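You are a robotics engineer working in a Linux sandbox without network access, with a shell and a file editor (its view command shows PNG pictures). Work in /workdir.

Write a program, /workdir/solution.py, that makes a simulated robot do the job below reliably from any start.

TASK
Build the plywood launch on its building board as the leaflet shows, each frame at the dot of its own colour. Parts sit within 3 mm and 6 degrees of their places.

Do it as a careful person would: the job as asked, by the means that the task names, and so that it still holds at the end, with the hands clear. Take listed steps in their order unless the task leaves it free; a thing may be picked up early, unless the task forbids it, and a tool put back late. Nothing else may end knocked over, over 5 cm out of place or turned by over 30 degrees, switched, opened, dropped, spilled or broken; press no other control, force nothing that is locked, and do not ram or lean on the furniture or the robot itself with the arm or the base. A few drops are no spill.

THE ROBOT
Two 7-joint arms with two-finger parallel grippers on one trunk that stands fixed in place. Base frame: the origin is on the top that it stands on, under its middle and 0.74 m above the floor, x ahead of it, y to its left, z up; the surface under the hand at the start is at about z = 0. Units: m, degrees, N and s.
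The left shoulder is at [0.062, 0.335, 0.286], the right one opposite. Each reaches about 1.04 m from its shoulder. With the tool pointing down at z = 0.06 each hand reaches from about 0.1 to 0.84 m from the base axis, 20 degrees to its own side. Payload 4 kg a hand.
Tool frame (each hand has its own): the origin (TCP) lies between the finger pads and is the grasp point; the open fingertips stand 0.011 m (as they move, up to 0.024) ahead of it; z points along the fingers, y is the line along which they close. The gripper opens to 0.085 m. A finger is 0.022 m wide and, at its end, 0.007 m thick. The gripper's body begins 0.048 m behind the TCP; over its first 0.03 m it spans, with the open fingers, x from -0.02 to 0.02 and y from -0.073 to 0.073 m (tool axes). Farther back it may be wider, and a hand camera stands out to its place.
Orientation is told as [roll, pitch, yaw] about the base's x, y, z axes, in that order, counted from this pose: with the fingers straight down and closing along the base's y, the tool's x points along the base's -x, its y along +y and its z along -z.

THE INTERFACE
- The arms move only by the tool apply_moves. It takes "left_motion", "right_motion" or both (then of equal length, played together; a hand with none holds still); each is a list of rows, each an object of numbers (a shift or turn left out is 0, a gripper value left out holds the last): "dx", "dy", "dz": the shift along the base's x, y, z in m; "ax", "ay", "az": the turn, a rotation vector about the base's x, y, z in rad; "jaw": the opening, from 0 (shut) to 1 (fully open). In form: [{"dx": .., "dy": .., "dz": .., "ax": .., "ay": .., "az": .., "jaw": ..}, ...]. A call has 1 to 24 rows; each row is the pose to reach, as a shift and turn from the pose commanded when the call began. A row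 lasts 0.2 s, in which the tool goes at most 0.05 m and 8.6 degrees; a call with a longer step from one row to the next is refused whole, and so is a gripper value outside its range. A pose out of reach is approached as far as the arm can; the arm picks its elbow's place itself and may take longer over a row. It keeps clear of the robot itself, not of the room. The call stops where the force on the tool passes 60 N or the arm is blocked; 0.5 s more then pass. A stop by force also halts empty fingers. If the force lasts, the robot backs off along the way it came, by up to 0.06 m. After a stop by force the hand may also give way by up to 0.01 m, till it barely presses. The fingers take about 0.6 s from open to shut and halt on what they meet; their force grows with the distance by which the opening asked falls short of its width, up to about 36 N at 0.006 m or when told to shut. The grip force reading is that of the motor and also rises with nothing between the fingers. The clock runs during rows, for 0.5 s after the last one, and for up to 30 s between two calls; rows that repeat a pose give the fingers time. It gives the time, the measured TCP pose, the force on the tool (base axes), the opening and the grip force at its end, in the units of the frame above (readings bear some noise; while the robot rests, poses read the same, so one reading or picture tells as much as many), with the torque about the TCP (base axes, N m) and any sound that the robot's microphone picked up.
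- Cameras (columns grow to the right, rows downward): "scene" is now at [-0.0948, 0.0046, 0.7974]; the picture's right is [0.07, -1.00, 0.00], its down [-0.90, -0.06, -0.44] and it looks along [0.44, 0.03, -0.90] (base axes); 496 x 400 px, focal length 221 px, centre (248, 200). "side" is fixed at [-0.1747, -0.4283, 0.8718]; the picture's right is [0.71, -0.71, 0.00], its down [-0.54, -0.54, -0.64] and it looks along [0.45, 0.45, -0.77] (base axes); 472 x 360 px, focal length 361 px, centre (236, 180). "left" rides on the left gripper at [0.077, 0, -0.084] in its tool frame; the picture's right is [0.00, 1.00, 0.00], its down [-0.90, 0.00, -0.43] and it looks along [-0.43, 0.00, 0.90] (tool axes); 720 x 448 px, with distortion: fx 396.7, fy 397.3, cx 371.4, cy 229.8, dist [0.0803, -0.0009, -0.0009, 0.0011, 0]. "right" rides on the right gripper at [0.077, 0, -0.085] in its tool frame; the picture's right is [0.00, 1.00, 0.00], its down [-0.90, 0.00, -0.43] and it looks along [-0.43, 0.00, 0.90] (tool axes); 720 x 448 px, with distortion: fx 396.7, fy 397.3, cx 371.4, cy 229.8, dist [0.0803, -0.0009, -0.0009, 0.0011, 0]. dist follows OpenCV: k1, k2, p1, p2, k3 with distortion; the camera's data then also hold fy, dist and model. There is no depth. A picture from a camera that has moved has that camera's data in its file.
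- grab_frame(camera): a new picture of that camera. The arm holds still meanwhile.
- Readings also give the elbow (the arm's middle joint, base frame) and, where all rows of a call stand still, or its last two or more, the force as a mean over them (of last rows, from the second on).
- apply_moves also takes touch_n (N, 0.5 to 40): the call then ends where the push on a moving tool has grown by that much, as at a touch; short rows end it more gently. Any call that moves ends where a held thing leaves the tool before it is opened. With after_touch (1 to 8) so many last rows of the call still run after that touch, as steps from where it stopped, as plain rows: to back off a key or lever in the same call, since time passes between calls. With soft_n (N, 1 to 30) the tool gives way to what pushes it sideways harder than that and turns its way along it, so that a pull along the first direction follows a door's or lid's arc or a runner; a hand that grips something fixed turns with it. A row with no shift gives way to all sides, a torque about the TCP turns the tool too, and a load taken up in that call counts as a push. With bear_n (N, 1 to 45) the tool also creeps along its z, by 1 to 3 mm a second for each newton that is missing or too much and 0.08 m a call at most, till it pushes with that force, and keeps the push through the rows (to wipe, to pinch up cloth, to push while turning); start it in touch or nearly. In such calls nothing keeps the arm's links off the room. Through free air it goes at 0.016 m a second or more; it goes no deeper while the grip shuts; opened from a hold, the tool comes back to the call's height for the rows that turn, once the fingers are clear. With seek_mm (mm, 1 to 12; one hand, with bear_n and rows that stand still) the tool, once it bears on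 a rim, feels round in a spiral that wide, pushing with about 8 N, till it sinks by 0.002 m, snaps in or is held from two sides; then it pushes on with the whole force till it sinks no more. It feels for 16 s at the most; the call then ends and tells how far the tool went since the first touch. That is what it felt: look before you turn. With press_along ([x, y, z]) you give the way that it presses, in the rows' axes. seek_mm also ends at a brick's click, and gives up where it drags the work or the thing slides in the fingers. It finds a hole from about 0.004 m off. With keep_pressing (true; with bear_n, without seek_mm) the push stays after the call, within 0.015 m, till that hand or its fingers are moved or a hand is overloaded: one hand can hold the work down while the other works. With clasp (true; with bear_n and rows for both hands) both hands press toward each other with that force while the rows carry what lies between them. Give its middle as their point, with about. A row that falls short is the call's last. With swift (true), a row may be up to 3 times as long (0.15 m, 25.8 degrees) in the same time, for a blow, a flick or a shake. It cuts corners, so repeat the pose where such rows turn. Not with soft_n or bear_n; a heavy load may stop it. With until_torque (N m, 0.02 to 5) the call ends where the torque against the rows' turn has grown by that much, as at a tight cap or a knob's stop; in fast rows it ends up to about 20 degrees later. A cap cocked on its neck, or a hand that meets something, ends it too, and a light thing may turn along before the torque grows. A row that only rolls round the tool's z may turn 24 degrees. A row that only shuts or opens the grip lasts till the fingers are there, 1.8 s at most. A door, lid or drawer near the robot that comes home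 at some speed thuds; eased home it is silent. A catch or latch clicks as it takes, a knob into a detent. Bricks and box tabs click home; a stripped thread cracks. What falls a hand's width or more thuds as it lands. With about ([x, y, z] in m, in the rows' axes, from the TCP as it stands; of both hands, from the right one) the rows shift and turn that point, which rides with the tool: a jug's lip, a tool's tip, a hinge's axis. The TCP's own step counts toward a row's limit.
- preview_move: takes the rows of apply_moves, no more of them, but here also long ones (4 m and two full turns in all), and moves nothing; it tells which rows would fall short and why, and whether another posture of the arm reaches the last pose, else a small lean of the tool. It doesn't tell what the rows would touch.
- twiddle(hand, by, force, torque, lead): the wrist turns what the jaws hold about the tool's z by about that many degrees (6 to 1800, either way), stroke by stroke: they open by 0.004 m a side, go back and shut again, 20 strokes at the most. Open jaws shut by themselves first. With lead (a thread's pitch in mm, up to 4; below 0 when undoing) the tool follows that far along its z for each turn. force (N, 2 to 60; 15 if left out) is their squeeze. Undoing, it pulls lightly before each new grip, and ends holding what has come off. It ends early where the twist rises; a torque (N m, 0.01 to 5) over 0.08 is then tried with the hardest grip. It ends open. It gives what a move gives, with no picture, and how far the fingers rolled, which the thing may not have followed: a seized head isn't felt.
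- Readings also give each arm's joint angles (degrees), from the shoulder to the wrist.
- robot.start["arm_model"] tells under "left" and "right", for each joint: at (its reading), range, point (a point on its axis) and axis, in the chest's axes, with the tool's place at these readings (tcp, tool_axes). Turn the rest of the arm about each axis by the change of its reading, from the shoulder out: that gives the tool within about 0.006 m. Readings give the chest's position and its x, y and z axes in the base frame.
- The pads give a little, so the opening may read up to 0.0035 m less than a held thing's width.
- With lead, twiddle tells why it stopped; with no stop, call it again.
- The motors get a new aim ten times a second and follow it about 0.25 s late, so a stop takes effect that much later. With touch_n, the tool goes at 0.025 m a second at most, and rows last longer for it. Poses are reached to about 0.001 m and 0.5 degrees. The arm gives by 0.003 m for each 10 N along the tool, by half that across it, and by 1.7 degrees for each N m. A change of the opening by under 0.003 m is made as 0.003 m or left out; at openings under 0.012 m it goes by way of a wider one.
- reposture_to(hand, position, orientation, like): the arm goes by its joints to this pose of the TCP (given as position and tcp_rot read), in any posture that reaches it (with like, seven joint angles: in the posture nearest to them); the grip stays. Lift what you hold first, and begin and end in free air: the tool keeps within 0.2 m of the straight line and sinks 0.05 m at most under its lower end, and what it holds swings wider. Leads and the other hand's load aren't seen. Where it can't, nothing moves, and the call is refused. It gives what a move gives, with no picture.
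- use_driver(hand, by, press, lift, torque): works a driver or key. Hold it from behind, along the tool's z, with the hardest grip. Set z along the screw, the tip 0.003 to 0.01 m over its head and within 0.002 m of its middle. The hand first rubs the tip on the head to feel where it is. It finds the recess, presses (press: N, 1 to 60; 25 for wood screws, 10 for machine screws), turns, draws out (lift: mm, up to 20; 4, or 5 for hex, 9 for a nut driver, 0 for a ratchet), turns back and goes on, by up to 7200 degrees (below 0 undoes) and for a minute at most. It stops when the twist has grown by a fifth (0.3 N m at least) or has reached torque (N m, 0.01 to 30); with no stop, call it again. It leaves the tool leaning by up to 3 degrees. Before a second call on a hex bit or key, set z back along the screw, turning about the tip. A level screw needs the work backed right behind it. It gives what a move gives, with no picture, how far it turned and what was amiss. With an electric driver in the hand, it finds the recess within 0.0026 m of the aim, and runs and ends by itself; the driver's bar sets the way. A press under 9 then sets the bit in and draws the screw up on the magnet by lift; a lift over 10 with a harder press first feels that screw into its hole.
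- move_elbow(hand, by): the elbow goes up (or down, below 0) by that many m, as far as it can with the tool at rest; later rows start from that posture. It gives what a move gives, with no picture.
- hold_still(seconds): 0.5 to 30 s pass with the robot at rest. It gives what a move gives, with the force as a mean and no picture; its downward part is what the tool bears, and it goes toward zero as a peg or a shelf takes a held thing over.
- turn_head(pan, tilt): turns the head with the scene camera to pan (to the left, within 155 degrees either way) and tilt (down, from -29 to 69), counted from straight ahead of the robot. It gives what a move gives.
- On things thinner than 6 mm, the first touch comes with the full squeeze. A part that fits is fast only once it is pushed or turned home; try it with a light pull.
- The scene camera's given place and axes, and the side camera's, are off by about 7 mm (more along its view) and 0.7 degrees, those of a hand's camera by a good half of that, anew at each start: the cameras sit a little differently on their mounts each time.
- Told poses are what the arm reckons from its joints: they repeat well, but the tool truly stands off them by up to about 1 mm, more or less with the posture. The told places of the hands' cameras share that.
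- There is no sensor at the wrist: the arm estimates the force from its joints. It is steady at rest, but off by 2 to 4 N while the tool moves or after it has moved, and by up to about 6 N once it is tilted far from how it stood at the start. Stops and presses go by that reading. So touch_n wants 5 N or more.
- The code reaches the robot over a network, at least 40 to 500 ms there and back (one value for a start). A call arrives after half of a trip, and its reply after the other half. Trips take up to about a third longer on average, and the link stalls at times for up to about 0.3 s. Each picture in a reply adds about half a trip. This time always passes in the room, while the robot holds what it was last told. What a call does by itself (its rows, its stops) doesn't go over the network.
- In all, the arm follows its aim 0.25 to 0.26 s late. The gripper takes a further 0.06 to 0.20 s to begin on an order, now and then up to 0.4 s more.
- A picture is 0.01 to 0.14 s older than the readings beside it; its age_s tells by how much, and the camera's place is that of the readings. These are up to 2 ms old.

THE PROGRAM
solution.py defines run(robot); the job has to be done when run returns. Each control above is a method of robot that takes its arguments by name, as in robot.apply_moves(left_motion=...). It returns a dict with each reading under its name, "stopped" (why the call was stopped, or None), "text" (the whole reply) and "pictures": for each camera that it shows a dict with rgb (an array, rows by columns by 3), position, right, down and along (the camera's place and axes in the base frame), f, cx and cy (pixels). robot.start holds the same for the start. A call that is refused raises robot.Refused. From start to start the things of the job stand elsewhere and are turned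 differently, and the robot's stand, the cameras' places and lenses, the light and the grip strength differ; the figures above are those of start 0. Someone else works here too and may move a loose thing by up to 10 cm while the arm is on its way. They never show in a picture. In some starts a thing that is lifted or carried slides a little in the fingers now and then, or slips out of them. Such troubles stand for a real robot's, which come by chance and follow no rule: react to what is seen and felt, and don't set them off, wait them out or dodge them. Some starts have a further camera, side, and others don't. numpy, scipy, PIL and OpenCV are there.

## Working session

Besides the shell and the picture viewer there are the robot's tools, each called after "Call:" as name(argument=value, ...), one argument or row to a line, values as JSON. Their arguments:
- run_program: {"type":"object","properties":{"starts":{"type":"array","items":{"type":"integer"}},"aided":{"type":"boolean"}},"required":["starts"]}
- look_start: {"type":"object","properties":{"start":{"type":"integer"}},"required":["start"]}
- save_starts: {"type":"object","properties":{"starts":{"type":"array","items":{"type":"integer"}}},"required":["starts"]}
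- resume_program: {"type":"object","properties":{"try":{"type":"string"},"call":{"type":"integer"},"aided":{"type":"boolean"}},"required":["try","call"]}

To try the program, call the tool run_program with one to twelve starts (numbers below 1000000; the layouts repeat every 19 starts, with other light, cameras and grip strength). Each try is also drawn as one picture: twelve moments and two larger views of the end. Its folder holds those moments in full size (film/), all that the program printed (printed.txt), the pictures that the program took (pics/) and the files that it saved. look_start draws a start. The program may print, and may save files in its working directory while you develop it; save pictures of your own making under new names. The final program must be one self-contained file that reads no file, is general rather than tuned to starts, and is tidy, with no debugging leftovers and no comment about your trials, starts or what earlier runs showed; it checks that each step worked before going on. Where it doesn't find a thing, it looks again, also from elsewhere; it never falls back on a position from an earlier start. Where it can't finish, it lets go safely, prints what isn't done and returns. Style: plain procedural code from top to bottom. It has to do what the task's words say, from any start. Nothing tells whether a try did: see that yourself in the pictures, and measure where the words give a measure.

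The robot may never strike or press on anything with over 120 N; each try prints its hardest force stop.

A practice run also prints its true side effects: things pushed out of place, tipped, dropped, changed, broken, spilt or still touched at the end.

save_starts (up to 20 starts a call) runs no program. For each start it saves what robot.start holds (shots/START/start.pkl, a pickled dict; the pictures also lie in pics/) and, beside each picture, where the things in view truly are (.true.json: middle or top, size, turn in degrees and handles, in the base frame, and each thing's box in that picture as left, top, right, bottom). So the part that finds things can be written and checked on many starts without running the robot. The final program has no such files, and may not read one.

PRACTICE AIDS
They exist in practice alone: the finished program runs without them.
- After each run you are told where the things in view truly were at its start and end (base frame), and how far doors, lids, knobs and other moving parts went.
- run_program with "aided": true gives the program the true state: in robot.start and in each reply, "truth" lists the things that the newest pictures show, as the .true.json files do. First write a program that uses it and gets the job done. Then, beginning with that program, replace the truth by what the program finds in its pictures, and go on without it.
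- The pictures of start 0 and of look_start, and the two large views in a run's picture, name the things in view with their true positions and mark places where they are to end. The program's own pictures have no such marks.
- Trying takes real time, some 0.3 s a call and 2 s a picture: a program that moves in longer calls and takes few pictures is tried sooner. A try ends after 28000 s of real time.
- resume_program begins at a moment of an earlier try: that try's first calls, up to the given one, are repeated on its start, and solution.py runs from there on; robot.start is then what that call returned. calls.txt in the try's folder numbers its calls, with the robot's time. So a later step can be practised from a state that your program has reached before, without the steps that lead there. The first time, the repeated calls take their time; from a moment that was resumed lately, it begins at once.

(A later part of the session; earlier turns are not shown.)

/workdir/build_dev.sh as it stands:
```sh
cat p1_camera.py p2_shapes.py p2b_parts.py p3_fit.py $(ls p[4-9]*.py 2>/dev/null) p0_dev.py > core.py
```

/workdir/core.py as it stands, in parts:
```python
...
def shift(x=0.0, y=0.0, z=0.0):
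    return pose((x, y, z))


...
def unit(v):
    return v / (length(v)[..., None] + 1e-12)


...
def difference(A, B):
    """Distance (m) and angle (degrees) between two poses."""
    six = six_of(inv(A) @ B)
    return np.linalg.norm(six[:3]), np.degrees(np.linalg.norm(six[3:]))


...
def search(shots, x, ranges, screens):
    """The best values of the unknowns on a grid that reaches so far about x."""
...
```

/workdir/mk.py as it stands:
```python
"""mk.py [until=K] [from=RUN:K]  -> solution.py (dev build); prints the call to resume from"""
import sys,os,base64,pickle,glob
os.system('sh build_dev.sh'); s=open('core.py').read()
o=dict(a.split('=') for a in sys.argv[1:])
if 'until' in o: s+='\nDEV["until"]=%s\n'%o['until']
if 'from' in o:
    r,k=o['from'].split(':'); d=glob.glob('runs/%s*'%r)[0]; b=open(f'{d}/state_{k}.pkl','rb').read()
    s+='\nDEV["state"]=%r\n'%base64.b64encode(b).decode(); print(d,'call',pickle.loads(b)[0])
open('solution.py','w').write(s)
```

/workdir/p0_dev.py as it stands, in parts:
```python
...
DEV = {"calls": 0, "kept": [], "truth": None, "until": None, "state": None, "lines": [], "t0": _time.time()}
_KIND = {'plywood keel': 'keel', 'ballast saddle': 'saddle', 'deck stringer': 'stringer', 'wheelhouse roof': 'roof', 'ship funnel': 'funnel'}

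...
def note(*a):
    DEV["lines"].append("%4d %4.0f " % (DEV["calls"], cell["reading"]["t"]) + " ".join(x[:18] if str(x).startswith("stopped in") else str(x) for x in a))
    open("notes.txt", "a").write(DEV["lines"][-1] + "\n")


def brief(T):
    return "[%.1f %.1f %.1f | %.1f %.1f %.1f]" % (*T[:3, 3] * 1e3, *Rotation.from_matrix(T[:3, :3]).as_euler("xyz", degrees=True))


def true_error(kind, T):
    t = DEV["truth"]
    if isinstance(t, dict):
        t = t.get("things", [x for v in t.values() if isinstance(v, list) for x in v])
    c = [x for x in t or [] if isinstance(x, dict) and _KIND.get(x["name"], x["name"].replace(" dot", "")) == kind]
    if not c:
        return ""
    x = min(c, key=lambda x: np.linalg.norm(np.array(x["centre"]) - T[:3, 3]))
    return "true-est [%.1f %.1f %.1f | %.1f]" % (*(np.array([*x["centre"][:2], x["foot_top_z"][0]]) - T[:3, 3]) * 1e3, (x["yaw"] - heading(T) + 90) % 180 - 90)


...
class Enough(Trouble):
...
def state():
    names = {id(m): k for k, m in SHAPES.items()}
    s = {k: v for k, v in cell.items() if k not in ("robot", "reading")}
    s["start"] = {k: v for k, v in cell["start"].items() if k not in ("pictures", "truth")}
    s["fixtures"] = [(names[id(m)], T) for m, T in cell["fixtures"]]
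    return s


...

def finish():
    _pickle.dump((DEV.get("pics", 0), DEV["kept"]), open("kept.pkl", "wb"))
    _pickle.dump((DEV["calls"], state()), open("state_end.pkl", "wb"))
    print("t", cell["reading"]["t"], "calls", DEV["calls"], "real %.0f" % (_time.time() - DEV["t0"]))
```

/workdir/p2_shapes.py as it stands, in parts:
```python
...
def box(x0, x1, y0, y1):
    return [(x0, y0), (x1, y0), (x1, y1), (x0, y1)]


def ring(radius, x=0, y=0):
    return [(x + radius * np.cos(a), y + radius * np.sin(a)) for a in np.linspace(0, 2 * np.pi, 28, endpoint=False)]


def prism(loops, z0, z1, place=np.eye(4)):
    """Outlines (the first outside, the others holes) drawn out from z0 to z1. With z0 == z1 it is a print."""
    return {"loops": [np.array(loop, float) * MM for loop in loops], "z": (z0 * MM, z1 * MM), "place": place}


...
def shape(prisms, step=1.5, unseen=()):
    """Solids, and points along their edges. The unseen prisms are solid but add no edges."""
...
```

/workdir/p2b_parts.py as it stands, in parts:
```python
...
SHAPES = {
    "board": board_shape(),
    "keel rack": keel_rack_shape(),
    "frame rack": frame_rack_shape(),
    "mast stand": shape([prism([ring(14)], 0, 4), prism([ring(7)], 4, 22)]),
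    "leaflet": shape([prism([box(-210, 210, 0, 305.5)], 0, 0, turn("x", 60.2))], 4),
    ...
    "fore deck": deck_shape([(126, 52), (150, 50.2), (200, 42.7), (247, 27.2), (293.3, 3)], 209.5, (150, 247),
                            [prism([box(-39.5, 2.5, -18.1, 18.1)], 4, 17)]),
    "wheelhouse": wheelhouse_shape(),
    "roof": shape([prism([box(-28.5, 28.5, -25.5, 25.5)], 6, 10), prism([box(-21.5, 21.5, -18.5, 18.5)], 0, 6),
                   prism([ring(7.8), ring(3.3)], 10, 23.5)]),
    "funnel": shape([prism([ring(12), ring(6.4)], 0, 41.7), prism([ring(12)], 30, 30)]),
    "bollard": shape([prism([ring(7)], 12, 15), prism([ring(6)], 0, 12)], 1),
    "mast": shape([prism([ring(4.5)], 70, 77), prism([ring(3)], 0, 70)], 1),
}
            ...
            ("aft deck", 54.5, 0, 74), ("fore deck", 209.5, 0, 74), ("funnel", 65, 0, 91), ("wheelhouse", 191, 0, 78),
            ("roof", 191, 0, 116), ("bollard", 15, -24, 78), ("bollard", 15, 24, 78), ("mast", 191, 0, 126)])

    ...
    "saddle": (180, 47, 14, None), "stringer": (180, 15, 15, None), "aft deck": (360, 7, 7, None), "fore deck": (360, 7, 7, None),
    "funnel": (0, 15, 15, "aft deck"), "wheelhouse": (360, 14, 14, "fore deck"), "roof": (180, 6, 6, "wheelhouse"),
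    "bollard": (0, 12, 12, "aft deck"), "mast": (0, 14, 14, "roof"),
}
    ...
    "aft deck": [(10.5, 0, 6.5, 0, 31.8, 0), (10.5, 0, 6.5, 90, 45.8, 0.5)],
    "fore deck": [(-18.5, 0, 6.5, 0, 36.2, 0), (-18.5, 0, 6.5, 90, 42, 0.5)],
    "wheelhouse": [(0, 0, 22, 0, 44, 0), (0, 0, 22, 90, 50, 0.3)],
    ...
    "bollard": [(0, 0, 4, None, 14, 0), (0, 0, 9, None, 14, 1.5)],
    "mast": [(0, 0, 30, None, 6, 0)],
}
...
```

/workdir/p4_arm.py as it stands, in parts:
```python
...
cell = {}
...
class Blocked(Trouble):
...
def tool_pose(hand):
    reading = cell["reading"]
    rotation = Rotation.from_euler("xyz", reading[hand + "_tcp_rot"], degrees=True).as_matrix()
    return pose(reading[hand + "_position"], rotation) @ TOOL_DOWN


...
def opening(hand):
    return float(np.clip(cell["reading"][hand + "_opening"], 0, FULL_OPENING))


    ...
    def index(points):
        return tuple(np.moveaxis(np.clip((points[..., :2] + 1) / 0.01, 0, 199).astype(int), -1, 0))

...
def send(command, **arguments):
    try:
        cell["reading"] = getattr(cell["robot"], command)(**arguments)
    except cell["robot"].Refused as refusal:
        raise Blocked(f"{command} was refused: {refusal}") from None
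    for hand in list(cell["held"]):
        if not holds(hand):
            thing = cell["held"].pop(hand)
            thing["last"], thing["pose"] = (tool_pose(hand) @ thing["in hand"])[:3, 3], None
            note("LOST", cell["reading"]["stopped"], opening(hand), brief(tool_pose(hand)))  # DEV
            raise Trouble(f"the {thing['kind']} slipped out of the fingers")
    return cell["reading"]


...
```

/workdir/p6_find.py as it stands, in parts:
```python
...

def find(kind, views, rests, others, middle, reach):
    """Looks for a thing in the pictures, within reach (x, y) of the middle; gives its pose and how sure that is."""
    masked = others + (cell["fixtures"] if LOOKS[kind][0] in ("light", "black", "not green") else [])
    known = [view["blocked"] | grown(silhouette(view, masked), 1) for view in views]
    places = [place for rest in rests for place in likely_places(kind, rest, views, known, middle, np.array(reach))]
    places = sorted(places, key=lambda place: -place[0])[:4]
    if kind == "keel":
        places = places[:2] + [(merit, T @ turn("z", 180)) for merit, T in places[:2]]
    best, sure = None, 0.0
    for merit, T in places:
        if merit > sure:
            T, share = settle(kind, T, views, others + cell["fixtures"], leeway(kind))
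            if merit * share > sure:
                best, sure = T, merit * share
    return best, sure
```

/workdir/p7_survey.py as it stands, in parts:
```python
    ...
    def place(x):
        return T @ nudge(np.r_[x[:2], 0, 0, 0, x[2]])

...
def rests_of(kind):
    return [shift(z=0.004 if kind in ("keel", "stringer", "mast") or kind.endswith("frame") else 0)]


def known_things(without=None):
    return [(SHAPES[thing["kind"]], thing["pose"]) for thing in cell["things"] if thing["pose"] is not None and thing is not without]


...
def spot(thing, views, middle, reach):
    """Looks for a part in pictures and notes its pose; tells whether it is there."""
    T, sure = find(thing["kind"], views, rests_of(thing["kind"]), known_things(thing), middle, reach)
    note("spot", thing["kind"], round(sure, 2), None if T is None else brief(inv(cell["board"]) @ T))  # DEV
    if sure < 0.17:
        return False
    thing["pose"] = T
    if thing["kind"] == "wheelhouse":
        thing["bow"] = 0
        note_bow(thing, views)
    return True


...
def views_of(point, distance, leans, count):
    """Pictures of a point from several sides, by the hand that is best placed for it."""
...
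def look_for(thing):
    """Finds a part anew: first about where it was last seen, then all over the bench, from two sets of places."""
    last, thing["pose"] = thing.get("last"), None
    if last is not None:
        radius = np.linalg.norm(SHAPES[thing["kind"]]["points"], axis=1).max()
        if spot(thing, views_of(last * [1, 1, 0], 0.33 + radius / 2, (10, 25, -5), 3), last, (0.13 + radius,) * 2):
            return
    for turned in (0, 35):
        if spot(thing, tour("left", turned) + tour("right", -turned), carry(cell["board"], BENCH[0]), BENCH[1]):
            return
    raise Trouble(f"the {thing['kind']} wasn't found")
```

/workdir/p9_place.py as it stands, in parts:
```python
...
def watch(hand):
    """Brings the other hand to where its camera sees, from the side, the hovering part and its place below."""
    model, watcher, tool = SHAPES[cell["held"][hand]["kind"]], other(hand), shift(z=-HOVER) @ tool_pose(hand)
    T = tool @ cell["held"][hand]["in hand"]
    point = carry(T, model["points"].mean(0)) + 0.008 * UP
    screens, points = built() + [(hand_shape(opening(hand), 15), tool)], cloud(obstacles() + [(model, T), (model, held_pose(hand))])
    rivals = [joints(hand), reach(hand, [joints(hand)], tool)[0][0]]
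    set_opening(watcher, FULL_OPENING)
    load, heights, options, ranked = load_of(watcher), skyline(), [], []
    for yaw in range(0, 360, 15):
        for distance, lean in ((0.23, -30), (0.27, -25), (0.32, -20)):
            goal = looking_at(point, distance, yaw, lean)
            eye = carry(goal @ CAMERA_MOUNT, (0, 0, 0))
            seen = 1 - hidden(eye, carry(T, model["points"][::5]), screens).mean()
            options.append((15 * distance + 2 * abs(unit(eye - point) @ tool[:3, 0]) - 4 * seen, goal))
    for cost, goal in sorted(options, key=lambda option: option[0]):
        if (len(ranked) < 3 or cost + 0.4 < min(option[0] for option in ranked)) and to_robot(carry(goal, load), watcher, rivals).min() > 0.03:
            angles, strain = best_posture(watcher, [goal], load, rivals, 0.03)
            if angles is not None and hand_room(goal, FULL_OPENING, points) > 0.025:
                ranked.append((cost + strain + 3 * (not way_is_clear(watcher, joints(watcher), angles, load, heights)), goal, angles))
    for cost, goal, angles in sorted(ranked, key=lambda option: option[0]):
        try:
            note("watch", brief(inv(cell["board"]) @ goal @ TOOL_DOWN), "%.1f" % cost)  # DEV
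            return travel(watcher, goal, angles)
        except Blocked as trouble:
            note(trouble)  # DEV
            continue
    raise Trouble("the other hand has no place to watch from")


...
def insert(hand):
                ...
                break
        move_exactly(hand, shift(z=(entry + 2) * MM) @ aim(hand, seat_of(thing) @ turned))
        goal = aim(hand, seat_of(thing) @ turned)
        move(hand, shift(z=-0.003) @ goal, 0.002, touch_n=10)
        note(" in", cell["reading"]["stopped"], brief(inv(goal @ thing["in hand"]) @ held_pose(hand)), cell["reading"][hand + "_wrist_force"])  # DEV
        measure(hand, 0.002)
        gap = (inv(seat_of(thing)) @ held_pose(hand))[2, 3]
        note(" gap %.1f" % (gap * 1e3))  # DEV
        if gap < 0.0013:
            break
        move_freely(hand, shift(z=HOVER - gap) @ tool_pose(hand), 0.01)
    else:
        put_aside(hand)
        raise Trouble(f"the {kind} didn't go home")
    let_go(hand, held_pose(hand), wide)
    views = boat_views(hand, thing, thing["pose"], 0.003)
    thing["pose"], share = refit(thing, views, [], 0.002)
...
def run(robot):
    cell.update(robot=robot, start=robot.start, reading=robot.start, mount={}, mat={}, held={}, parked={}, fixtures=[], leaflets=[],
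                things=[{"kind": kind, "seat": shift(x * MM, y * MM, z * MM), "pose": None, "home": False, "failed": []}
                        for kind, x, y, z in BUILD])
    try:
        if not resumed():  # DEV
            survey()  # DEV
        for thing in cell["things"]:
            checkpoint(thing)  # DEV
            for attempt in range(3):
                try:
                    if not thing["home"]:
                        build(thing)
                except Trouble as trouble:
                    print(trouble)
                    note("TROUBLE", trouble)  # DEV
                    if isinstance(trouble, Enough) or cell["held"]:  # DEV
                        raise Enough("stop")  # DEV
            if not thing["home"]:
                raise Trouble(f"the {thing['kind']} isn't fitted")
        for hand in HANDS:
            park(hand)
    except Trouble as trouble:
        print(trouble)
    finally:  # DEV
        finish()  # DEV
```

View /workdir/view/a.png

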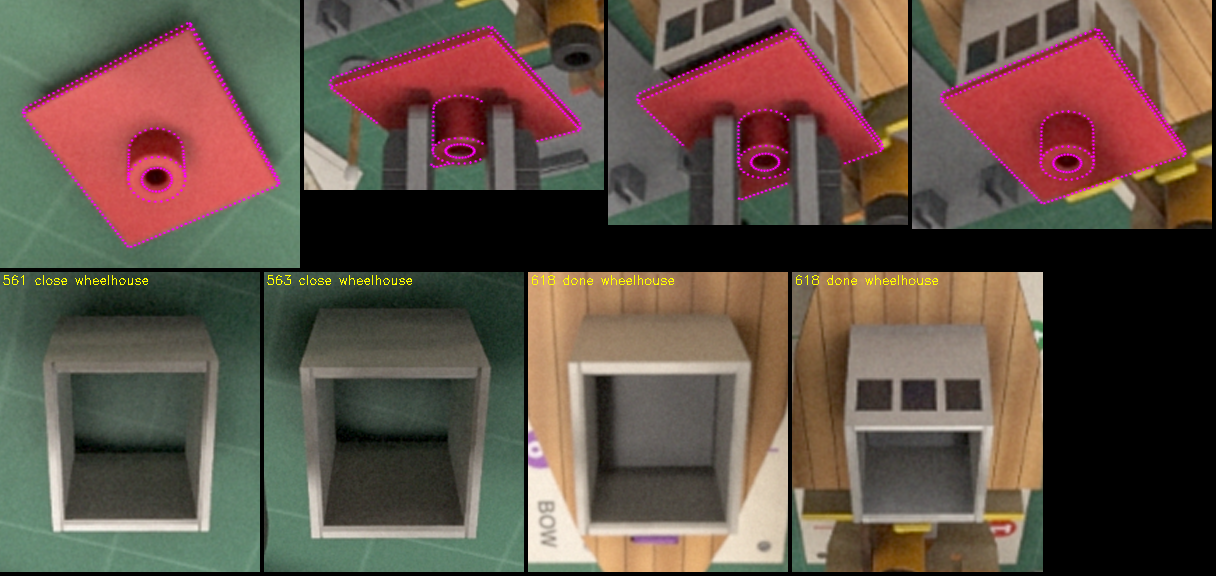

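```bash
cd /workdir && cat > ed.py <<'E'
def rep(f,*pairs):
    s=open(f).read()
    for a,b in zip(pairs[::2],pairs[1::2]):
        assert s.count(a)==1,(f,s.count(a),a[:70])
        s=s.replace(a,b)
    open(f,'w').write(s)
E
python3 - <<'E'
from ed import rep
rep('p2b_parts.py','[prism([box(-39.5, 2.5, -18.1, 18.1)], 4, 17)]','[prism([box(-40.1, 3.1, -18.6, 18.6)], 4, 16.5)]',
'''prism([box(-28.5, 28.5, -25.5, 25.5)], 6, 10), prism([box(-21.5, 21.5, -18.5, 18.5)], 0, 6),
                   prism([ring(7.8), ring(3.3)], 10, 23.5)''','''prism([box(-28.5, 28.5, -25.5, 25.5)], 7, 10), prism([box(-21.5, 21.5, -18.5, 18.5)], 0, 7),
                   prism([ring(7.8), ring(3.3)], 10, 23.5)''',
'shape([prism([ring(7)], 12, 15), prism([ring(6)], 0, 12)], 1)','shape([prism([ring(6.9)], 12.3, 15.7), prism([ring(5.7)], 0, 12.3)], 1)',
'shape([prism([ring(4.5)], 70, 77), prism([ring(3)], 0, 70)], 1)','shape([prism([ring(4.3)], 70.2, 77.4), prism([ring(2.9)], 0, 70.2)], 1)',
'("roof", 191, 0, 116)','("roof", 191, 0, 115)','("mast", 191, 0, 126)','("mast", 191, 0, 127)',
'"roof": (180, 6, 6, "wheelhouse")','"roof": (180, 7, 7, "wheelhouse")','"mast": (0, 14, 14, "roof")','"mast": (0, 12, 12, "roof")',
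'[(-18.5, 0, 6.5, 0, 36.2, 0), (-18.5, 0, 6.5, 90, 42, 0.5)]','[(-18.5, 0, 6.5, 0, 37.2, 0), (-18.5, 0, 6.5, 90, 43.2, 0.5)]',
'"mast": [(0, 0, 30, None, 6, 0)]','"mast": [(0, 0, 62, None, 8.6, 0)]')
rep('p9_place.py','+ 2 * abs(unit(eye - point) @ tool[:3, 0]) - 4 * seen, goal))','+ 2 * abs(unit(eye - point) @ tool[:3, 0]) - 2 * np.log(seen + 0.02), goal))',
'if gap < 0.0013:','if gap < 0.002:',
'''                    if isinstance(trouble, Enough) or cell["held"]:''','''                    if isinstance(trouble, Enough) or cell["held"]:''')
rep('p6_find.py','''def find(kind, views, rests, others, middle, reach):
    """Looks for a thing in the pictures, within reach (x, y) of the middle; gives its pose and how sure that is."""''','''def find(kind, views, rests, others, middle, reach, slots=()):
    """Looks for a thing in the pictures, within reach (x, y) of the middle and in the slots; gives its pose and how sure that is."""''',
'''    places = sorted(places, key=lambda place: -place[0])[:4]
''','''    places = sorted(places, key=lambda place: -place[0])[:4] + [(0.4, T) for T in slots]
''')
rep('p7_survey.py','''    T, sure = find(thing["kind"], views, rests_of(thing["kind"]), known_things(thing), middle, reach)
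''','''    others = known_things(thing)
    slots = [rack @ shift(x, y, 0.004) for model, rack in cell["fixtures"] if model is SHAPES["frame rack"] and thing["kind"].endswith("frame")
             for x in (-0.0525, 0, 0.0525) for y in (-0.065, 0.065)]
    slots = [slot for slot in slots if all(difference(slot, T)[0] > 0.01 for _, T in others)]
    T, sure = find(thing["kind"], views, rests_of(thing["kind"]), others, middle, reach, slots)
''',
'''        if spot(thing, views_of(last * [1, 1, 0], 0.33 + radius / 2, (10, 25, -5), 3), last, (0.13 + radius,) * 2):
            return
''','''        views = views_of(last * [1, 1, 0], 0.33 + radius / 2, (10, 25, -5), 4)
        dump_views(thing, views)  # DEV
        if spot(thing, views, last, (0.13 + radius,) * 2):
            return
        raise Enough("not found")  # DEV
''')
rep('p4_arm.py','''            note("LOST", cell["reading"]["stopped"], opening(hand), brief(tool_pose(hand)))  # DEV
''','''            note("LOST", cell["reading"]["stopped"], opening(hand), brief(tool_pose(hand)))  # DEV
            send("hold_still", seconds=1)
            note("then", cell["reading"]["stopped"], opening(hand))  # DEV
''')
rep('p0_dev.py',"'ship funnel': 'funnel'}","'ship funnel': 'funnel', 'deck bollard': 'bollard', 'wooden mast': 'mast'}",
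'''    x = min(c, key''','''    DEV.setdefault("sizes", {})[kind] = c[0]["size"]
    x = min(c, key''',
'''def finish():
''','''def dump_views(thing, views):
    DEV["dumps"] = DEV.get("dumps", 0) + 1
    k = [t is thing for t in cell["things"]].index(True)
    out = [{a: b for a, b in v.items() if a not in ("slopes", "tints", "screens")} for v in views]
    _pickle.dump((k, state(), out, DEV["truth"]), open("lost_%d.pkl" % DEV["dumps"], "wb"))


def finish():
    note(DEV.get("sizes"))
''')
E
sh build_dev.sh; cat t3.py | head -40
```

```text
from dev import *
import time,sys
np.set_printoptions(suppress=True,linewidth=200)
for n in map(int,sys.argv[1:]):
    log=data(n); B=cell['board']; cell['fixtures']=[(SHAPES['board'],B),(SHAPES['next kit'],B)]; th=true_things(n); others=[]; t=time.time(); line=[]
    for kind,z in [('keel rack',0),('frame rack',0),('keel',4)]+[(c+' frame',4) for c in STATIONS]+[('mast',4),('aft deck',0),('fore deck',0),('roof',0),('wheelhouse',0),('funnel',0),('stringer',4),('stringer',4),('saddle',0),('saddle',0),('bollard',0),('bollard',0)]:
        mid=carry(B,(.08,.08,0)); R=np.array([.42,.52])
        if kind=='keel rack': mid=carry(B,(.135,.16,0)); R=np.array([.2,.25])
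        if kind=='frame rack': mid=carry(B,(-.15,.06,0)); R=np.array([.22,.2])
        if kind=='keel': mid=cell['fixtures'][2][1][:3,3]; R=np.array([.18,.18])
        if kind.endswith('frame'): mid=cell['fixtures'][3][1][:3,3]; R=np.array([.13,.13])
        T,sure=find(kind,log,[shift(z=z*MM)],others,mid,R)
        e='';bad=True
        if T is not None:
            if kind=='wheelhouse': T,cc=bow_first(T,log,others); line.append('c%.1f'%cc)
            c=[six_of(inv(b)@T) for a,b in th if a==kind]
            e=(min(c,key=lambda s:np.linalg.norm(s[:3]))*[1e3,1e3,1e3,57.3,57.3,57.3]).round(1) if c else (carry(inv(B),T[:3,3])*1e3).round(0)
            bad=c and (np.linalg.norm(e[:3])>2.5 or (kind in('keel','wheelhouse','aft deck','fore deck') and abs(e[5])>5))
            if 'rack' in kind: cell['fixtures'].append((SHAPES[kind],T))
            else: others.append((SHAPES[kind],T))
            if kind=='mast': cell['fixtures'].append((SHAPES['mast stand'],pose(T[:3,3]*[1,1,0])))
            line.append('%s %.2f'%(kind[:5],sure)+('' if c else str(e[:2])))
        if bad: print('  BAD',n,'%-12s'%kind,'%.2f'%sure,e)
    print(n,'%.0fs'%(time.time()-t),'; '.join(line))
```

```bash
cd /workdir && python3 mk.py && cat > nt.py <<'E'
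"""nt.py RUN [pattern] : short digest of notes"""
import sys,glob,re
for d in sorted(glob.glob('runs/%s*'%sys.argv[1])):
    L=open(d+'/notes.txt').read().split('\n'); print('##',d)
    if len(sys.argv)>2:
        for l in L:
            if re.search(sys.argv[2],l): print(l[:170])
        continue
    out=[]; t0=0
    for l in L:
        w=l.split()
        if len(w)<3: continue
        if w[2]=='shut': t0=int(w[1])
        if w[2]=='===': out.append('\n '*(int(w[4])%5==0)+'|'+w[5][:4])
        if w[2]=='gap': out.append(w[3])
        if w[2]=='aside': out.append('aside')
        if w[2]=='done':
            v=[float(x) for x in re.findall(r'-?\d+\.?\d*',l[l.index('['):])]
            e=[a+b for a,b in zip((v[0],v[1],v[2]),(-v[8],v[7],v[9]))] if len(v)>10 else None
            if max(map(abs,v[:3]))>1.5 or v[6]<.5 or (e and max(map(abs,e))>1.5): out.append('done%s s%.2f true%s'%(v[:3],v[6],e and [round(x,1) for x in e]))
        if w[2]=='LOST': out.append('<<LOST@%s +%ds z%s>>'%(w[0],int(w[1])-t0,l[l.index('['):].split()[2]))
        if w[2]=='TROUBLE': out.append('<%s %s>'%(w[0],' '.join(w[3:])[:70]))
        if w[2]=='held':
            v=[float(x) for x in l[l.index('[')+1:l.index(']')].split()]
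            if max(map(abs,v[:3]))>2.5 or abs(v[4])>45: out.append('slid@%s%s'%(w[0],[v[0],v[2],v[4]]))
    print(' '.join(out))
E
```

```text
(no output)
```

Call:
run_program(
  starts=[40,41,42,44,45,47],
  aided=true,
)

```text
start 40: the program ran to its end; ended at 1334 s after 788 calls; force stops 0; side effects: none; picture: runs/016_start40/film.png
truly, at the start (base frame, m): plywood keel middle [0.495, 0.017, 0.035], turned -90.0 degrees; red dot frame middle [0.285, 0.355, 0.039], turned -90.0 degrees; orange dot frame middle [0.415, 0.25, 0.035], turned -90.0 degrees; yellow dot frame middle [0.415, 0.303, 0.039], turned -90.0 degrees; green dot frame middle [0.285, 0.25, 0.039], turned -90.0 degrees; blue dot frame middle [0.415, 0.355, 0.035], turned -90.0 degrees; purple dot frame middle [0.285, 0.303, 0.039], turned -90.0 degrees; ballast saddle middle [0.104, 0.17, 0.011], turned 98.0 degrees; ballast saddle middle [0.507, 0.218, 0.011], turned -151.0 degrees; deck stringer middle [0.261, 0.067, 0.015], turned 23.0 degrees; deck stringer middle [0.594, -0.167, 0.008], turned -7.0 degrees; aft deck middle [0.395, -0.256, 0.016], turned -85.0 degrees; fore deck middle [0.653, -0.284, 0.009], turned 7.0 degrees; wheelhouse middle [0.17, -0.04, 0.022], turned -164.0 degrees; wheelhouse roof middle [0.163, -0.261, 0.012], turned 62.0 degrees; ship funnel middle [0.374, 0.438, 0.021], turned -44.0 degrees
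truly, at the end (base frame, m): plywood keel middle [0.29, 0.017, 0.043], turned -90.0 degrees; red dot frame middle [0.29, 0.155, 0.046], turned -89.0 degrees; orange dot frame middle [0.29, 0.105, 0.043], turned 93.0 degrees; yellow dot frame middle [0.29, 0.055, 0.047], turned 90.0 degrees; green dot frame middle [0.29, 0.005, 0.046], turned -90.0 degrees; blue dot frame middle [0.29, -0.045, 0.043], turned 90.0 degrees; purple dot frame middle [0.29, -0.092, 0.046], turned 90.0 degrees; ballast saddle middle [0.29, 0.03, 0.045], turned -90.0 degrees; ballast saddle middle [0.29, 0.079, 0.045], turned -90.0 degrees; deck stringer middle [0.268, 0.053, 0.066], turned 90.0 degrees; deck stringer middle [0.312, 0.056, 0.066], turned 90.0 degrees; aft deck middle [0.29, 0.099, 0.09], turned -89.0 degrees; fore deck middle [0.291, -0.056, 0.083], turned -90.0 degrees; wheelhouse middle [0.291, -0.038, 0.1], turned -90.0 degrees; wheelhouse roof middle [0.291, -0.038, 0.127], turned 90.0 degrees; ship funnel middle [0.29, 0.089, 0.113], turned -104.0 degrees
the fore deck isn't where it was
t 1333.9 calls 788 real 798

start 41: the program ran to its end; ended at 831 s after 546 calls; force stops 0; side effects: none; picture: runs/016_start41/film.png
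truly, at the start (base frame, m): plywood keel middle [0.495, -0.083, 0.035], turned -90.0 degrees; red dot frame middle [0.285, 0.255, 0.039], turned -90.0 degrees; orange dot frame middle [0.415, 0.15, 0.035], turned -90.0 degrees; yellow dot frame middle [0.415, 0.203, 0.039], turned -90.0 degrees; green dot frame middle [0.285, 0.15, 0.039], turned -90.0 degrees; blue dot frame middle [0.415, 0.255, 0.035], turned -90.0 degrees; purple dot frame middle [0.285, 0.203, 0.039], turned -90.0 degrees; ballast saddle middle [0.157, 0.234, 0.011], turned 47.0 degrees; ballast saddle middle [0.468, 0.31, 0.011], turned 95.0 degrees; deck stringer middle [0.322, -0.183, 0.015], turned 2.0 degrees; deck stringer middle [0.288, -0.074, 0.015], turned -135.0 degrees; aft deck middle [0.399, -0.338, 0.016], turned -84.0 degrees; fore deck middle [0.589, -0.356, 0.009], turned 21.0 degrees; wheelhouse middle [0.097, -0.186, 0.022], turned -25.0 degrees; wheelhouse roof middle [0.209, -0.371, 0.012], turned 3.0 degrees; ship funnel middle [0.392, -0.234, 0.021], turned -94.0 degrees
truly, at the end (base frame, m): plywood keel middle [0.29, -0.083, 0.043], turned -90.0 degrees; red dot frame middle [0.29, 0.055, 0.047], turned -90.0 degrees; orange dot frame middle [0.29, 0.005, 0.043], turned 90.0 degrees; yellow dot frame middle [0.29, -0.045, 0.047], turned 90.0 degrees; green dot frame middle [0.29, -0.095, 0.047], turned 90.0 degrees; blue dot frame middle [0.29, -0.146, 0.043], turned 90.0 degrees; purple dot frame middle [0.29, -0.192, 0.047], turned 90.0 degrees; ballast saddle middle [0.5, -0.274, 0.011], turned 180.0 degrees; ballast saddle middle [0.29, -0.02, 0.045], turned 90.0 degrees; deck stringer middle [0.171, 0.028, 0.008], turned -91.0 degrees; deck stringer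 middle [0.417, 0.385, 0.008], turned 0.0 degrees; aft deck middle [0.399, -0.338, 0.016], turned -84.0 degrees; fore deck middle [0.589, -0.356, 0.009], turned 21.0 degrees; wheelhouse middle [0.097, -0.186, 0.022], turned -25.0 degrees; wheelhouse roof middle [0.209, -0.371, 0.012], turned 3.0 degrees; ship funnel middle [0.392, -0.234, 0.021], turned -94.0 degrees
the saddle slipped out of the fingers
the saddle didn't go home
the saddle didn't go home
the saddle isn't fitted
t 830.7 calls 546 real 535

start 42: the program ran to its end; ended at 1232 s after 763 calls; force stops 0; side effects: none; picture: runs/016_start42/film.png
truly, at the start (base frame, m): plywood keel middle [0.495, -0.033, 0.035], turned -90.0 degrees; red dot frame middle [0.285, 0.305, 0.039], turned -90.0 degrees; orange dot frame middle [0.415, 0.2, 0.035], turned -90.0 degrees; yellow dot frame middle [0.415, 0.253, 0.039], turned -90.0 degrees; green dot frame middle [0.285, 0.2, 0.039], turned -90.0 degrees; blue dot frame middle [0.415, 0.305, 0.035], turned -90.0 degrees; purple dot frame middle [0.285, 0.253, 0.039], turned -90.0 degrees; ballast saddle middle [0.492, 0.335, 0.011], turned 43.0 degrees; ballast saddle middle [0.418, 0.125, 0.011], turned 32.0 degrees; deck stringer middle [0.303, 0.008, 0.015], turned -165.0 degrees; deck stringer middle [0.45, -0.03, 0.015], turned -90.0 degrees; aft deck middle [0.43, -0.307, 0.016], turned -88.0 degrees; fore deck middle [0.612, -0.253, 0.009], turned -161.0 degrees; wheelhouse middle [0.261, -0.282, 0.022], turned 165.0 degrees; wheelhouse roof middle [0.15, -0.101, 0.012], turned 72.0 degrees; ship funnel middle [0.279, 0.387, 0.021], turned 112.0 degrees
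truly, at the end (base frame, m): plywood keel middle [0.29, -0.033, 0.043], turned -90.0 degrees; red dot frame middle [0.29, 0.104, 0.046], turned 91.0 degrees; orange dot frame middle [0.29, 0.055, 0.043], turned -87.0 degrees; yellow dot frame middle [0.29, 0.004, 0.047], turned -89.0 degrees; green dot frame middle [0.29, -0.045, 0.046], turned 90.0 degrees; blue dot frame middle [0.29, -0.095, 0.043], turned -90.0 degrees; purple dot frame middle [0.291, -0.142, 0.046], turned 90.0 degrees; ballast saddle middle [0.29, 0.029, 0.045], turned -90.0 degrees; ballast saddle middle [0.29, -0.021, 0.045], turned -90.0 degrees; deck stringer middle [0.268, 0.002, 0.066], turned 90.0 degrees; deck stringer middle [0.312, 0.005, 0.066], turned -90.0 degrees; aft deck middle [0.291, 0.048, 0.09], turned -89.0 degrees; fore deck middle [0.291, -0.106, 0.083], turned -90.0 degrees; wheelhouse middle [0.291, -0.088, 0.1], turned -90.0 degrees; wheelhouse roof middle [0.291, -0.088, 0.127], turned 91.0 degrees; ship funnel middle [0.291, 0.037, 0.113], turned -127.0 degrees
the bollard wasn't seen in the hand
the bollard isn't where it was
the bollard isn't where it was
the bollard isn't fitted
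t 1232.1 calls 763 real 762

start 44: the program ran to its end; ended at 1183 s after 721 calls; force stops 0; side effects: none; picture: runs/016_start44/film.png
truly, at the start (base frame, m): plywood keel middle [0.445, 0.067, 0.035], turned -90.0 degrees; red dot frame middle [0.235, 0.405, 0.039], turned -90.0 degrees; orange dot frame middle [0.365, 0.3, 0.035], turned -90.0 degrees; yellow dot frame middle [0.365, 0.353, 0.039], turned -90.0 degrees; green dot frame middle [0.235, 0.3, 0.039], turned -90.0 degrees; blue dot frame middle [0.365, 0.405, 0.035], turned -90.0 degrees; purple dot frame middle [0.235, 0.353, 0.039], turned -90.0 degrees; ballast saddle middle [0.465, 0.475, 0.011], turned -143.0 degrees; ballast saddle middle [0.354, 0.501, 0.011], turned -148.0 degrees; deck stringer middle [0.378, 0.267, 0.01], turned -7.0 degrees; deck stringer middle [0.174, -0.048, 0.014], turned 136.0 degrees; aft deck middle [0.355, -0.204, 0.016], turned -90.0 degrees; fore deck middle [0.499, -0.244, 0.009], turned -104.0 degrees; wheelhouse middle [0.223, -0.198, 0.022], turned 94.0 degrees; wheelhouse roof middle [0.043, -0.201, 0.012], turned 73.0 degrees; ship funnel middle [0.123, 0.128, 0.021], turned 180.0 degrees
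truly, at the end (base frame, m): plywood keel middle [0.24, 0.067, 0.043], turned -90.0 degrees; red dot frame middle [0.24, 0.205, 0.046], turned -90.0 degrees; orange dot frame middle [0.24, 0.155, 0.043], turned -90.0 degrees; yellow dot frame middle [0.24, 0.105, 0.047], turned 90.0 degrees; green dot frame middle [0.24, 0.055, 0.046], turned 90.0 degrees; blue dot frame middle [0.24, 0.005, 0.043], turned 90.0 degrees; purple dot frame middle [0.24, -0.042, 0.046], turned 90.0 degrees; ballast saddle middle [0.24, 0.13, 0.045], turned 90.0 degrees; ballast saddle middle [0.24, 0.08, 0.045], turned 89.0 degrees; deck stringer middle [0.262, 0.105, 0.066], turned 90.0 degrees; deck stringer middle [0.218, 0.104, 0.066], turned -90.0 degrees; aft deck middle [0.24, 0.152, 0.09], turned -89.0 degrees; fore deck middle [0.24, -0.005, 0.083], turned -90.0 degrees; wheelhouse middle [0.24, 0.014, 0.1], turned -90.0 degrees; wheelhouse roof middle [0.24, 0.014, 0.127], turned 90.0 degrees; ship funnel middle [0.24, 0.141, 0.113], turned -60.0 degrees
t 1183.0 calls 721 real 722

start 45: the program ran to its end; ended at 782 s after 421 calls; force stops 0; side effects: none; picture: runs/016_start45/film.png
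truly, at the start (base frame, m): plywood keel middle [0.445, 0.067, 0.035], turned -90.0 degrees; red dot frame middle [0.235, 0.405, 0.039], turned -90.0 degrees; orange dot frame middle [0.365, 0.3, 0.035], turned -90.0 degrees; yellow dot frame middle [0.365, 0.353, 0.039], turned -90.0 degrees; green dot frame middle [0.235, 0.3, 0.039], turned -90.0 degrees; blue dot frame middle [0.365, 0.405, 0.035], turned -90.0 degrees; purple dot frame middle [0.235, 0.353, 0.039], turned -90.0 degrees; ballast saddle middle [0.542, 0.447, 0.011], turned -22.0 degrees; ballast saddle middle [0.473, 0.432, 0.011], turned -154.0 degrees; deck stringer middle [0.329, -0.018, 0.008], turned -89.0 degrees; deck stringer middle [0.402, 0.019, 0.014], turned 87.0 degrees; aft deck middle [0.283, -0.248, 0.016], turned 5.0 degrees; fore deck middle [0.562, -0.236, 0.009], turned -94.0 degrees; wheelhouse middle [0.41, -0.174, 0.022], turned -19.0 degrees; wheelhouse roof middle [0.063, -0.221, 0.012], turned -100.0 degrees; ship funnel middle [0.064, 0.087, 0.021], turned 163.0 degrees
truly, at the end (base frame, m): plywood keel middle [0.24, 0.067, 0.043], turned -90.0 degrees; red dot frame middle [0.24, 0.205, 0.047], turned -90.0 degrees; orange dot frame middle [0.24, 0.155, 0.043], turned 90.0 degrees; yellow dot frame middle [0.24, 0.105, 0.047], turned 90.0 degrees; green dot frame middle [0.24, 0.055, 0.047], turned -90.0 degrees; blue dot frame middle [0.24, 0.005, 0.043], turned -90.0 degrees; purple dot frame middle [0.24, -0.043, 0.047], turned 90.0 degrees; ballast saddle middle [0.24, 0.08, 0.045], turned -90.0 degrees; ballast saddle middle [0.24, 0.13, 0.045], turned -90.0 degrees; deck stringer middle [0.284, 0.152, 0.046], turned 30.0 degrees; deck stringer middle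 [0.218, 0.105, 0.066], turned -90.0 degrees; aft deck middle [0.283, -0.248, 0.016], turned 5.0 degrees; fore deck middle [0.562, -0.236, 0.009], turned -94.0 degrees; wheelhouse middle [0.41, -0.174, 0.022], turned -19.0 degrees; wheelhouse roof middle [0.063, -0.221, 0.012], turned -100.0 degrees; ship funnel middle [0.064, 0.087, 0.021], turned 163.0 degrees
the stringer slipped out of the fingers
not found
stop
t 781.2 calls 421 real 479

start 47: the program ran to its end; ended at 433 s after 214 calls; force stops 0; side effects: none; picture: runs/016_start47/film.png
truly, at the start (base frame, m): plywood keel middle [0.395, 0.017, 0.035], turned -90.0 degrees; red dot frame middle [0.185, 0.355, 0.039], turned -90.0 degrees; orange dot frame middle [0.315, 0.25, 0.035], turned -90.0 degrees; yellow dot frame middle [0.315, 0.303, 0.039], turned -90.0 degrees; green dot frame middle [0.185, 0.25, 0.039], turned -90.0 degrees; blue dot frame middle [0.315, 0.355, 0.035], turned -90.0 degrees; purple dot frame middle [0.185, 0.303, 0.039], turned -90.0 degrees; ballast saddle middle [0.39, 0.209, 0.011], turned -106.0 degrees; ballast saddle middle [0.404, 0.352, 0.011], turned -1.0 degrees; deck stringer middle [0.083, 0.086, 0.008], turned 89.0 degrees; deck stringer middle [0.159, -0.088, 0.015], turned 7.0 degrees; aft deck middle [0.279, -0.256, 0.016], turned -99.0 degrees; fore deck middle [0.474, -0.286, 0.009], turned -63.0 degrees; wheelhouse middle [0.322, -0.123, 0.022], turned 174.0 degrees; wheelhouse roof middle [0.1, -0.198, 0.012], turned -35.0 degrees; ship funnel middle [0.299, 0.188, 0.021], turned -139.0 degrees
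truly, at the end (base frame, m): plywood keel middle [0.19, 0.017, 0.043], turned -90.0 degrees; red dot frame middle [0.19, 0.155, 0.047], turned -90.0 degrees; orange dot frame middle [0.19, 0.105, 0.043], turned 90.0 degrees; yellow dot frame middle [0.19, 0.055, 0.047], turned -90.0 degrees; green dot frame middle [0.191, 0.187, 0.029], turned -90.0 degrees; blue dot frame middle [0.315, 0.355, 0.035], turned -90.0 degrees; purple dot frame middle [0.185, 0.303, 0.039], turned -90.0 degrees; ballast saddle middle [0.39, 0.209, 0.011], turned -106.0 degrees; ballast saddle middle [0.404, 0.352, 0.011], turned -1.0 degrees; deck stringer middle [0.083, 0.086, 0.008], turned 89.0 degrees; deck stringer middle [0.4, 0.455, 0.008], turned 0.0 degrees; aft deck middle [0.279, -0.256, 0.016], turned -99.0 degrees; fore deck middle [0.474, -0.286, 0.009], turned -63.0 degrees; wheelhouse middle [0.322, -0.123, 0.022], turned 174.0 degrees; wheelhouse roof middle [0.1, -0.198, 0.012], turned -35.0 degrees; ship funnel middle [0.299, 0.188, 0.021], turned -139.0 degrees
the green frame slipped out of the fingers
not found
stop
t 432.7 calls 214 real 292
```

```bash
cd /workdir && python3 nt.py 016
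```

```text
## runs/016_start40

 |keel aside 0.2 |red 0.1 |oran -0.1 |yell 0.1 |gree 0.1 
 |blue -0.1 |purp -0.4 |sadd -0.9 |sadd -0.5 |stri -0.3 
 |stri slid@428[-1.0, 3.0, 6.6] -0.5 |aft -0.1 |fore <484 the fore deck isn't where it was> -0.1 |funn 1.3 |whee 0.2 
 |roof 0.5 |boll slid@651[-0.1, -0.8, 59.8] 2.3 2.5 slid@703[0.2, 0.4, -63.3] -0.9 done[-9.3, -0.9, -1.6] s0.35 trueNone |boll slid@730[-3.4, -0.6, 100.9] slid@736[1.2, 0.2, -62.6] 1.3 |mast slid@770[1.8, -1.4, -1.1] -0.9
## runs/016_start41

 |keel aside aside 0.1 |red -0.1 |oran -0.1 |yell -0.1 |gree slid@217[-4.9, -0.6, 4.0] -0.2 
 |blue -0.1 |purp 0.1 |sadd -0.2 |sadd <<LOST@351 +5s z127.6>> <352 the saddle slipped out of the fingers> 14.5 15.1 14.5 14.5 aside <458 the saddle didn't go home> 14.6 14.7 14.7 14.8 aside <546 the saddle didn't go home>
## runs/016_start42

 |keel aside 0.2 |red 0.2 |oran 0.1 |yell 0.0 |gree -1.2 
 |blue -0.6 |purp -0.2 |sadd -0.1 |sadd -1.4 |stri slid@396[-2.2, 3.3, -14.5] -0.7 done[1.5, 0.3, -0.9] s0.80 true[2.5, 1.3, 0.0] 
 |stri slid@435[0.8, 2.8, -24.2] -1.1 |aft -0.4 |fore -0.0 |funn 1.4 done[0.2, 0.6, 0.7] s0.89 true[0.5, 2.4, 1.0] |whee 0.4 done[0.6, 0.6, -0.8] s0.88 true[1.5, 2.2, 0.0] 
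 |roof 0.3 done[0.7, 0.7, 0.2] s0.82 true[1.5, 2.2, 0.0] |boll slid@669[1.0, -1.4, 80.1] 14.4 slid@704[0.9, -1.4, 181.4] 16.0 slid@724[1.9, 1.2, -68.8] 3.5 slid@727[-3.3, -3.5, 509.2] slid@729[8.7, 5.7, 137.9] aside <738 the bollard wasn't seen in the hand> <744 the bollard isn't where it was> <763 the bollard isn't where it was>
## runs/016_start44

 |keel aside 0.3 |red 0.1 |oran -0.4 |yell -0.0 |gree -0.0 
 |blue -0.2 done[0.7, 0.3, 0.0] s0.90 true[2.2, -0.1, 0.0] |purp 0.2 |sadd -0.2 |sadd -0.2 |stri 0.3 done[0.9, 0.2, -0.2] s0.91 true[2.2, -0.2, 0.0] 
 |stri -0.3 |aft 0.2 |fore 0.6 done[-0.0, 0.0, 0.2] s0.89 true[1.7, -0.2, 0.0] |funn 1.6 done[-1.7, -0.1, 1.2] s0.91 true[-0.7, -0.3, 1.0] |whee -0.1 
 |roof 0.6 |boll 1.1 |boll slid@667[0.8, 0.0, 55.2] 1.9 |mast -1.7
## runs/016_start45

 |keel 4.6 0.3 |red slid@92[1.2, 4.0, 4.8] 0.2 |oran -0.4 |yell -0.0 |gree 0.0 
 |blue -0.0 |purp 0.0 |sadd -0.3 |sadd -0.2 |stri slid@383[-3.8, 1.9, 11.3] -0.4 
 |stri <<LOST@411 +10s z152.2>> <412 the stringer slipped out of the fingers> <421 not found>
## runs/016_start47

 |keel aside 0.2 |red 0.4 |oran slid@136[-3.3, 2.1, 3.7] 0.3 |yell 0.1 |gree <<LOST@202 +5s z187.5>> <203 the green frame slipped out of the fingers> <214 not found>
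```

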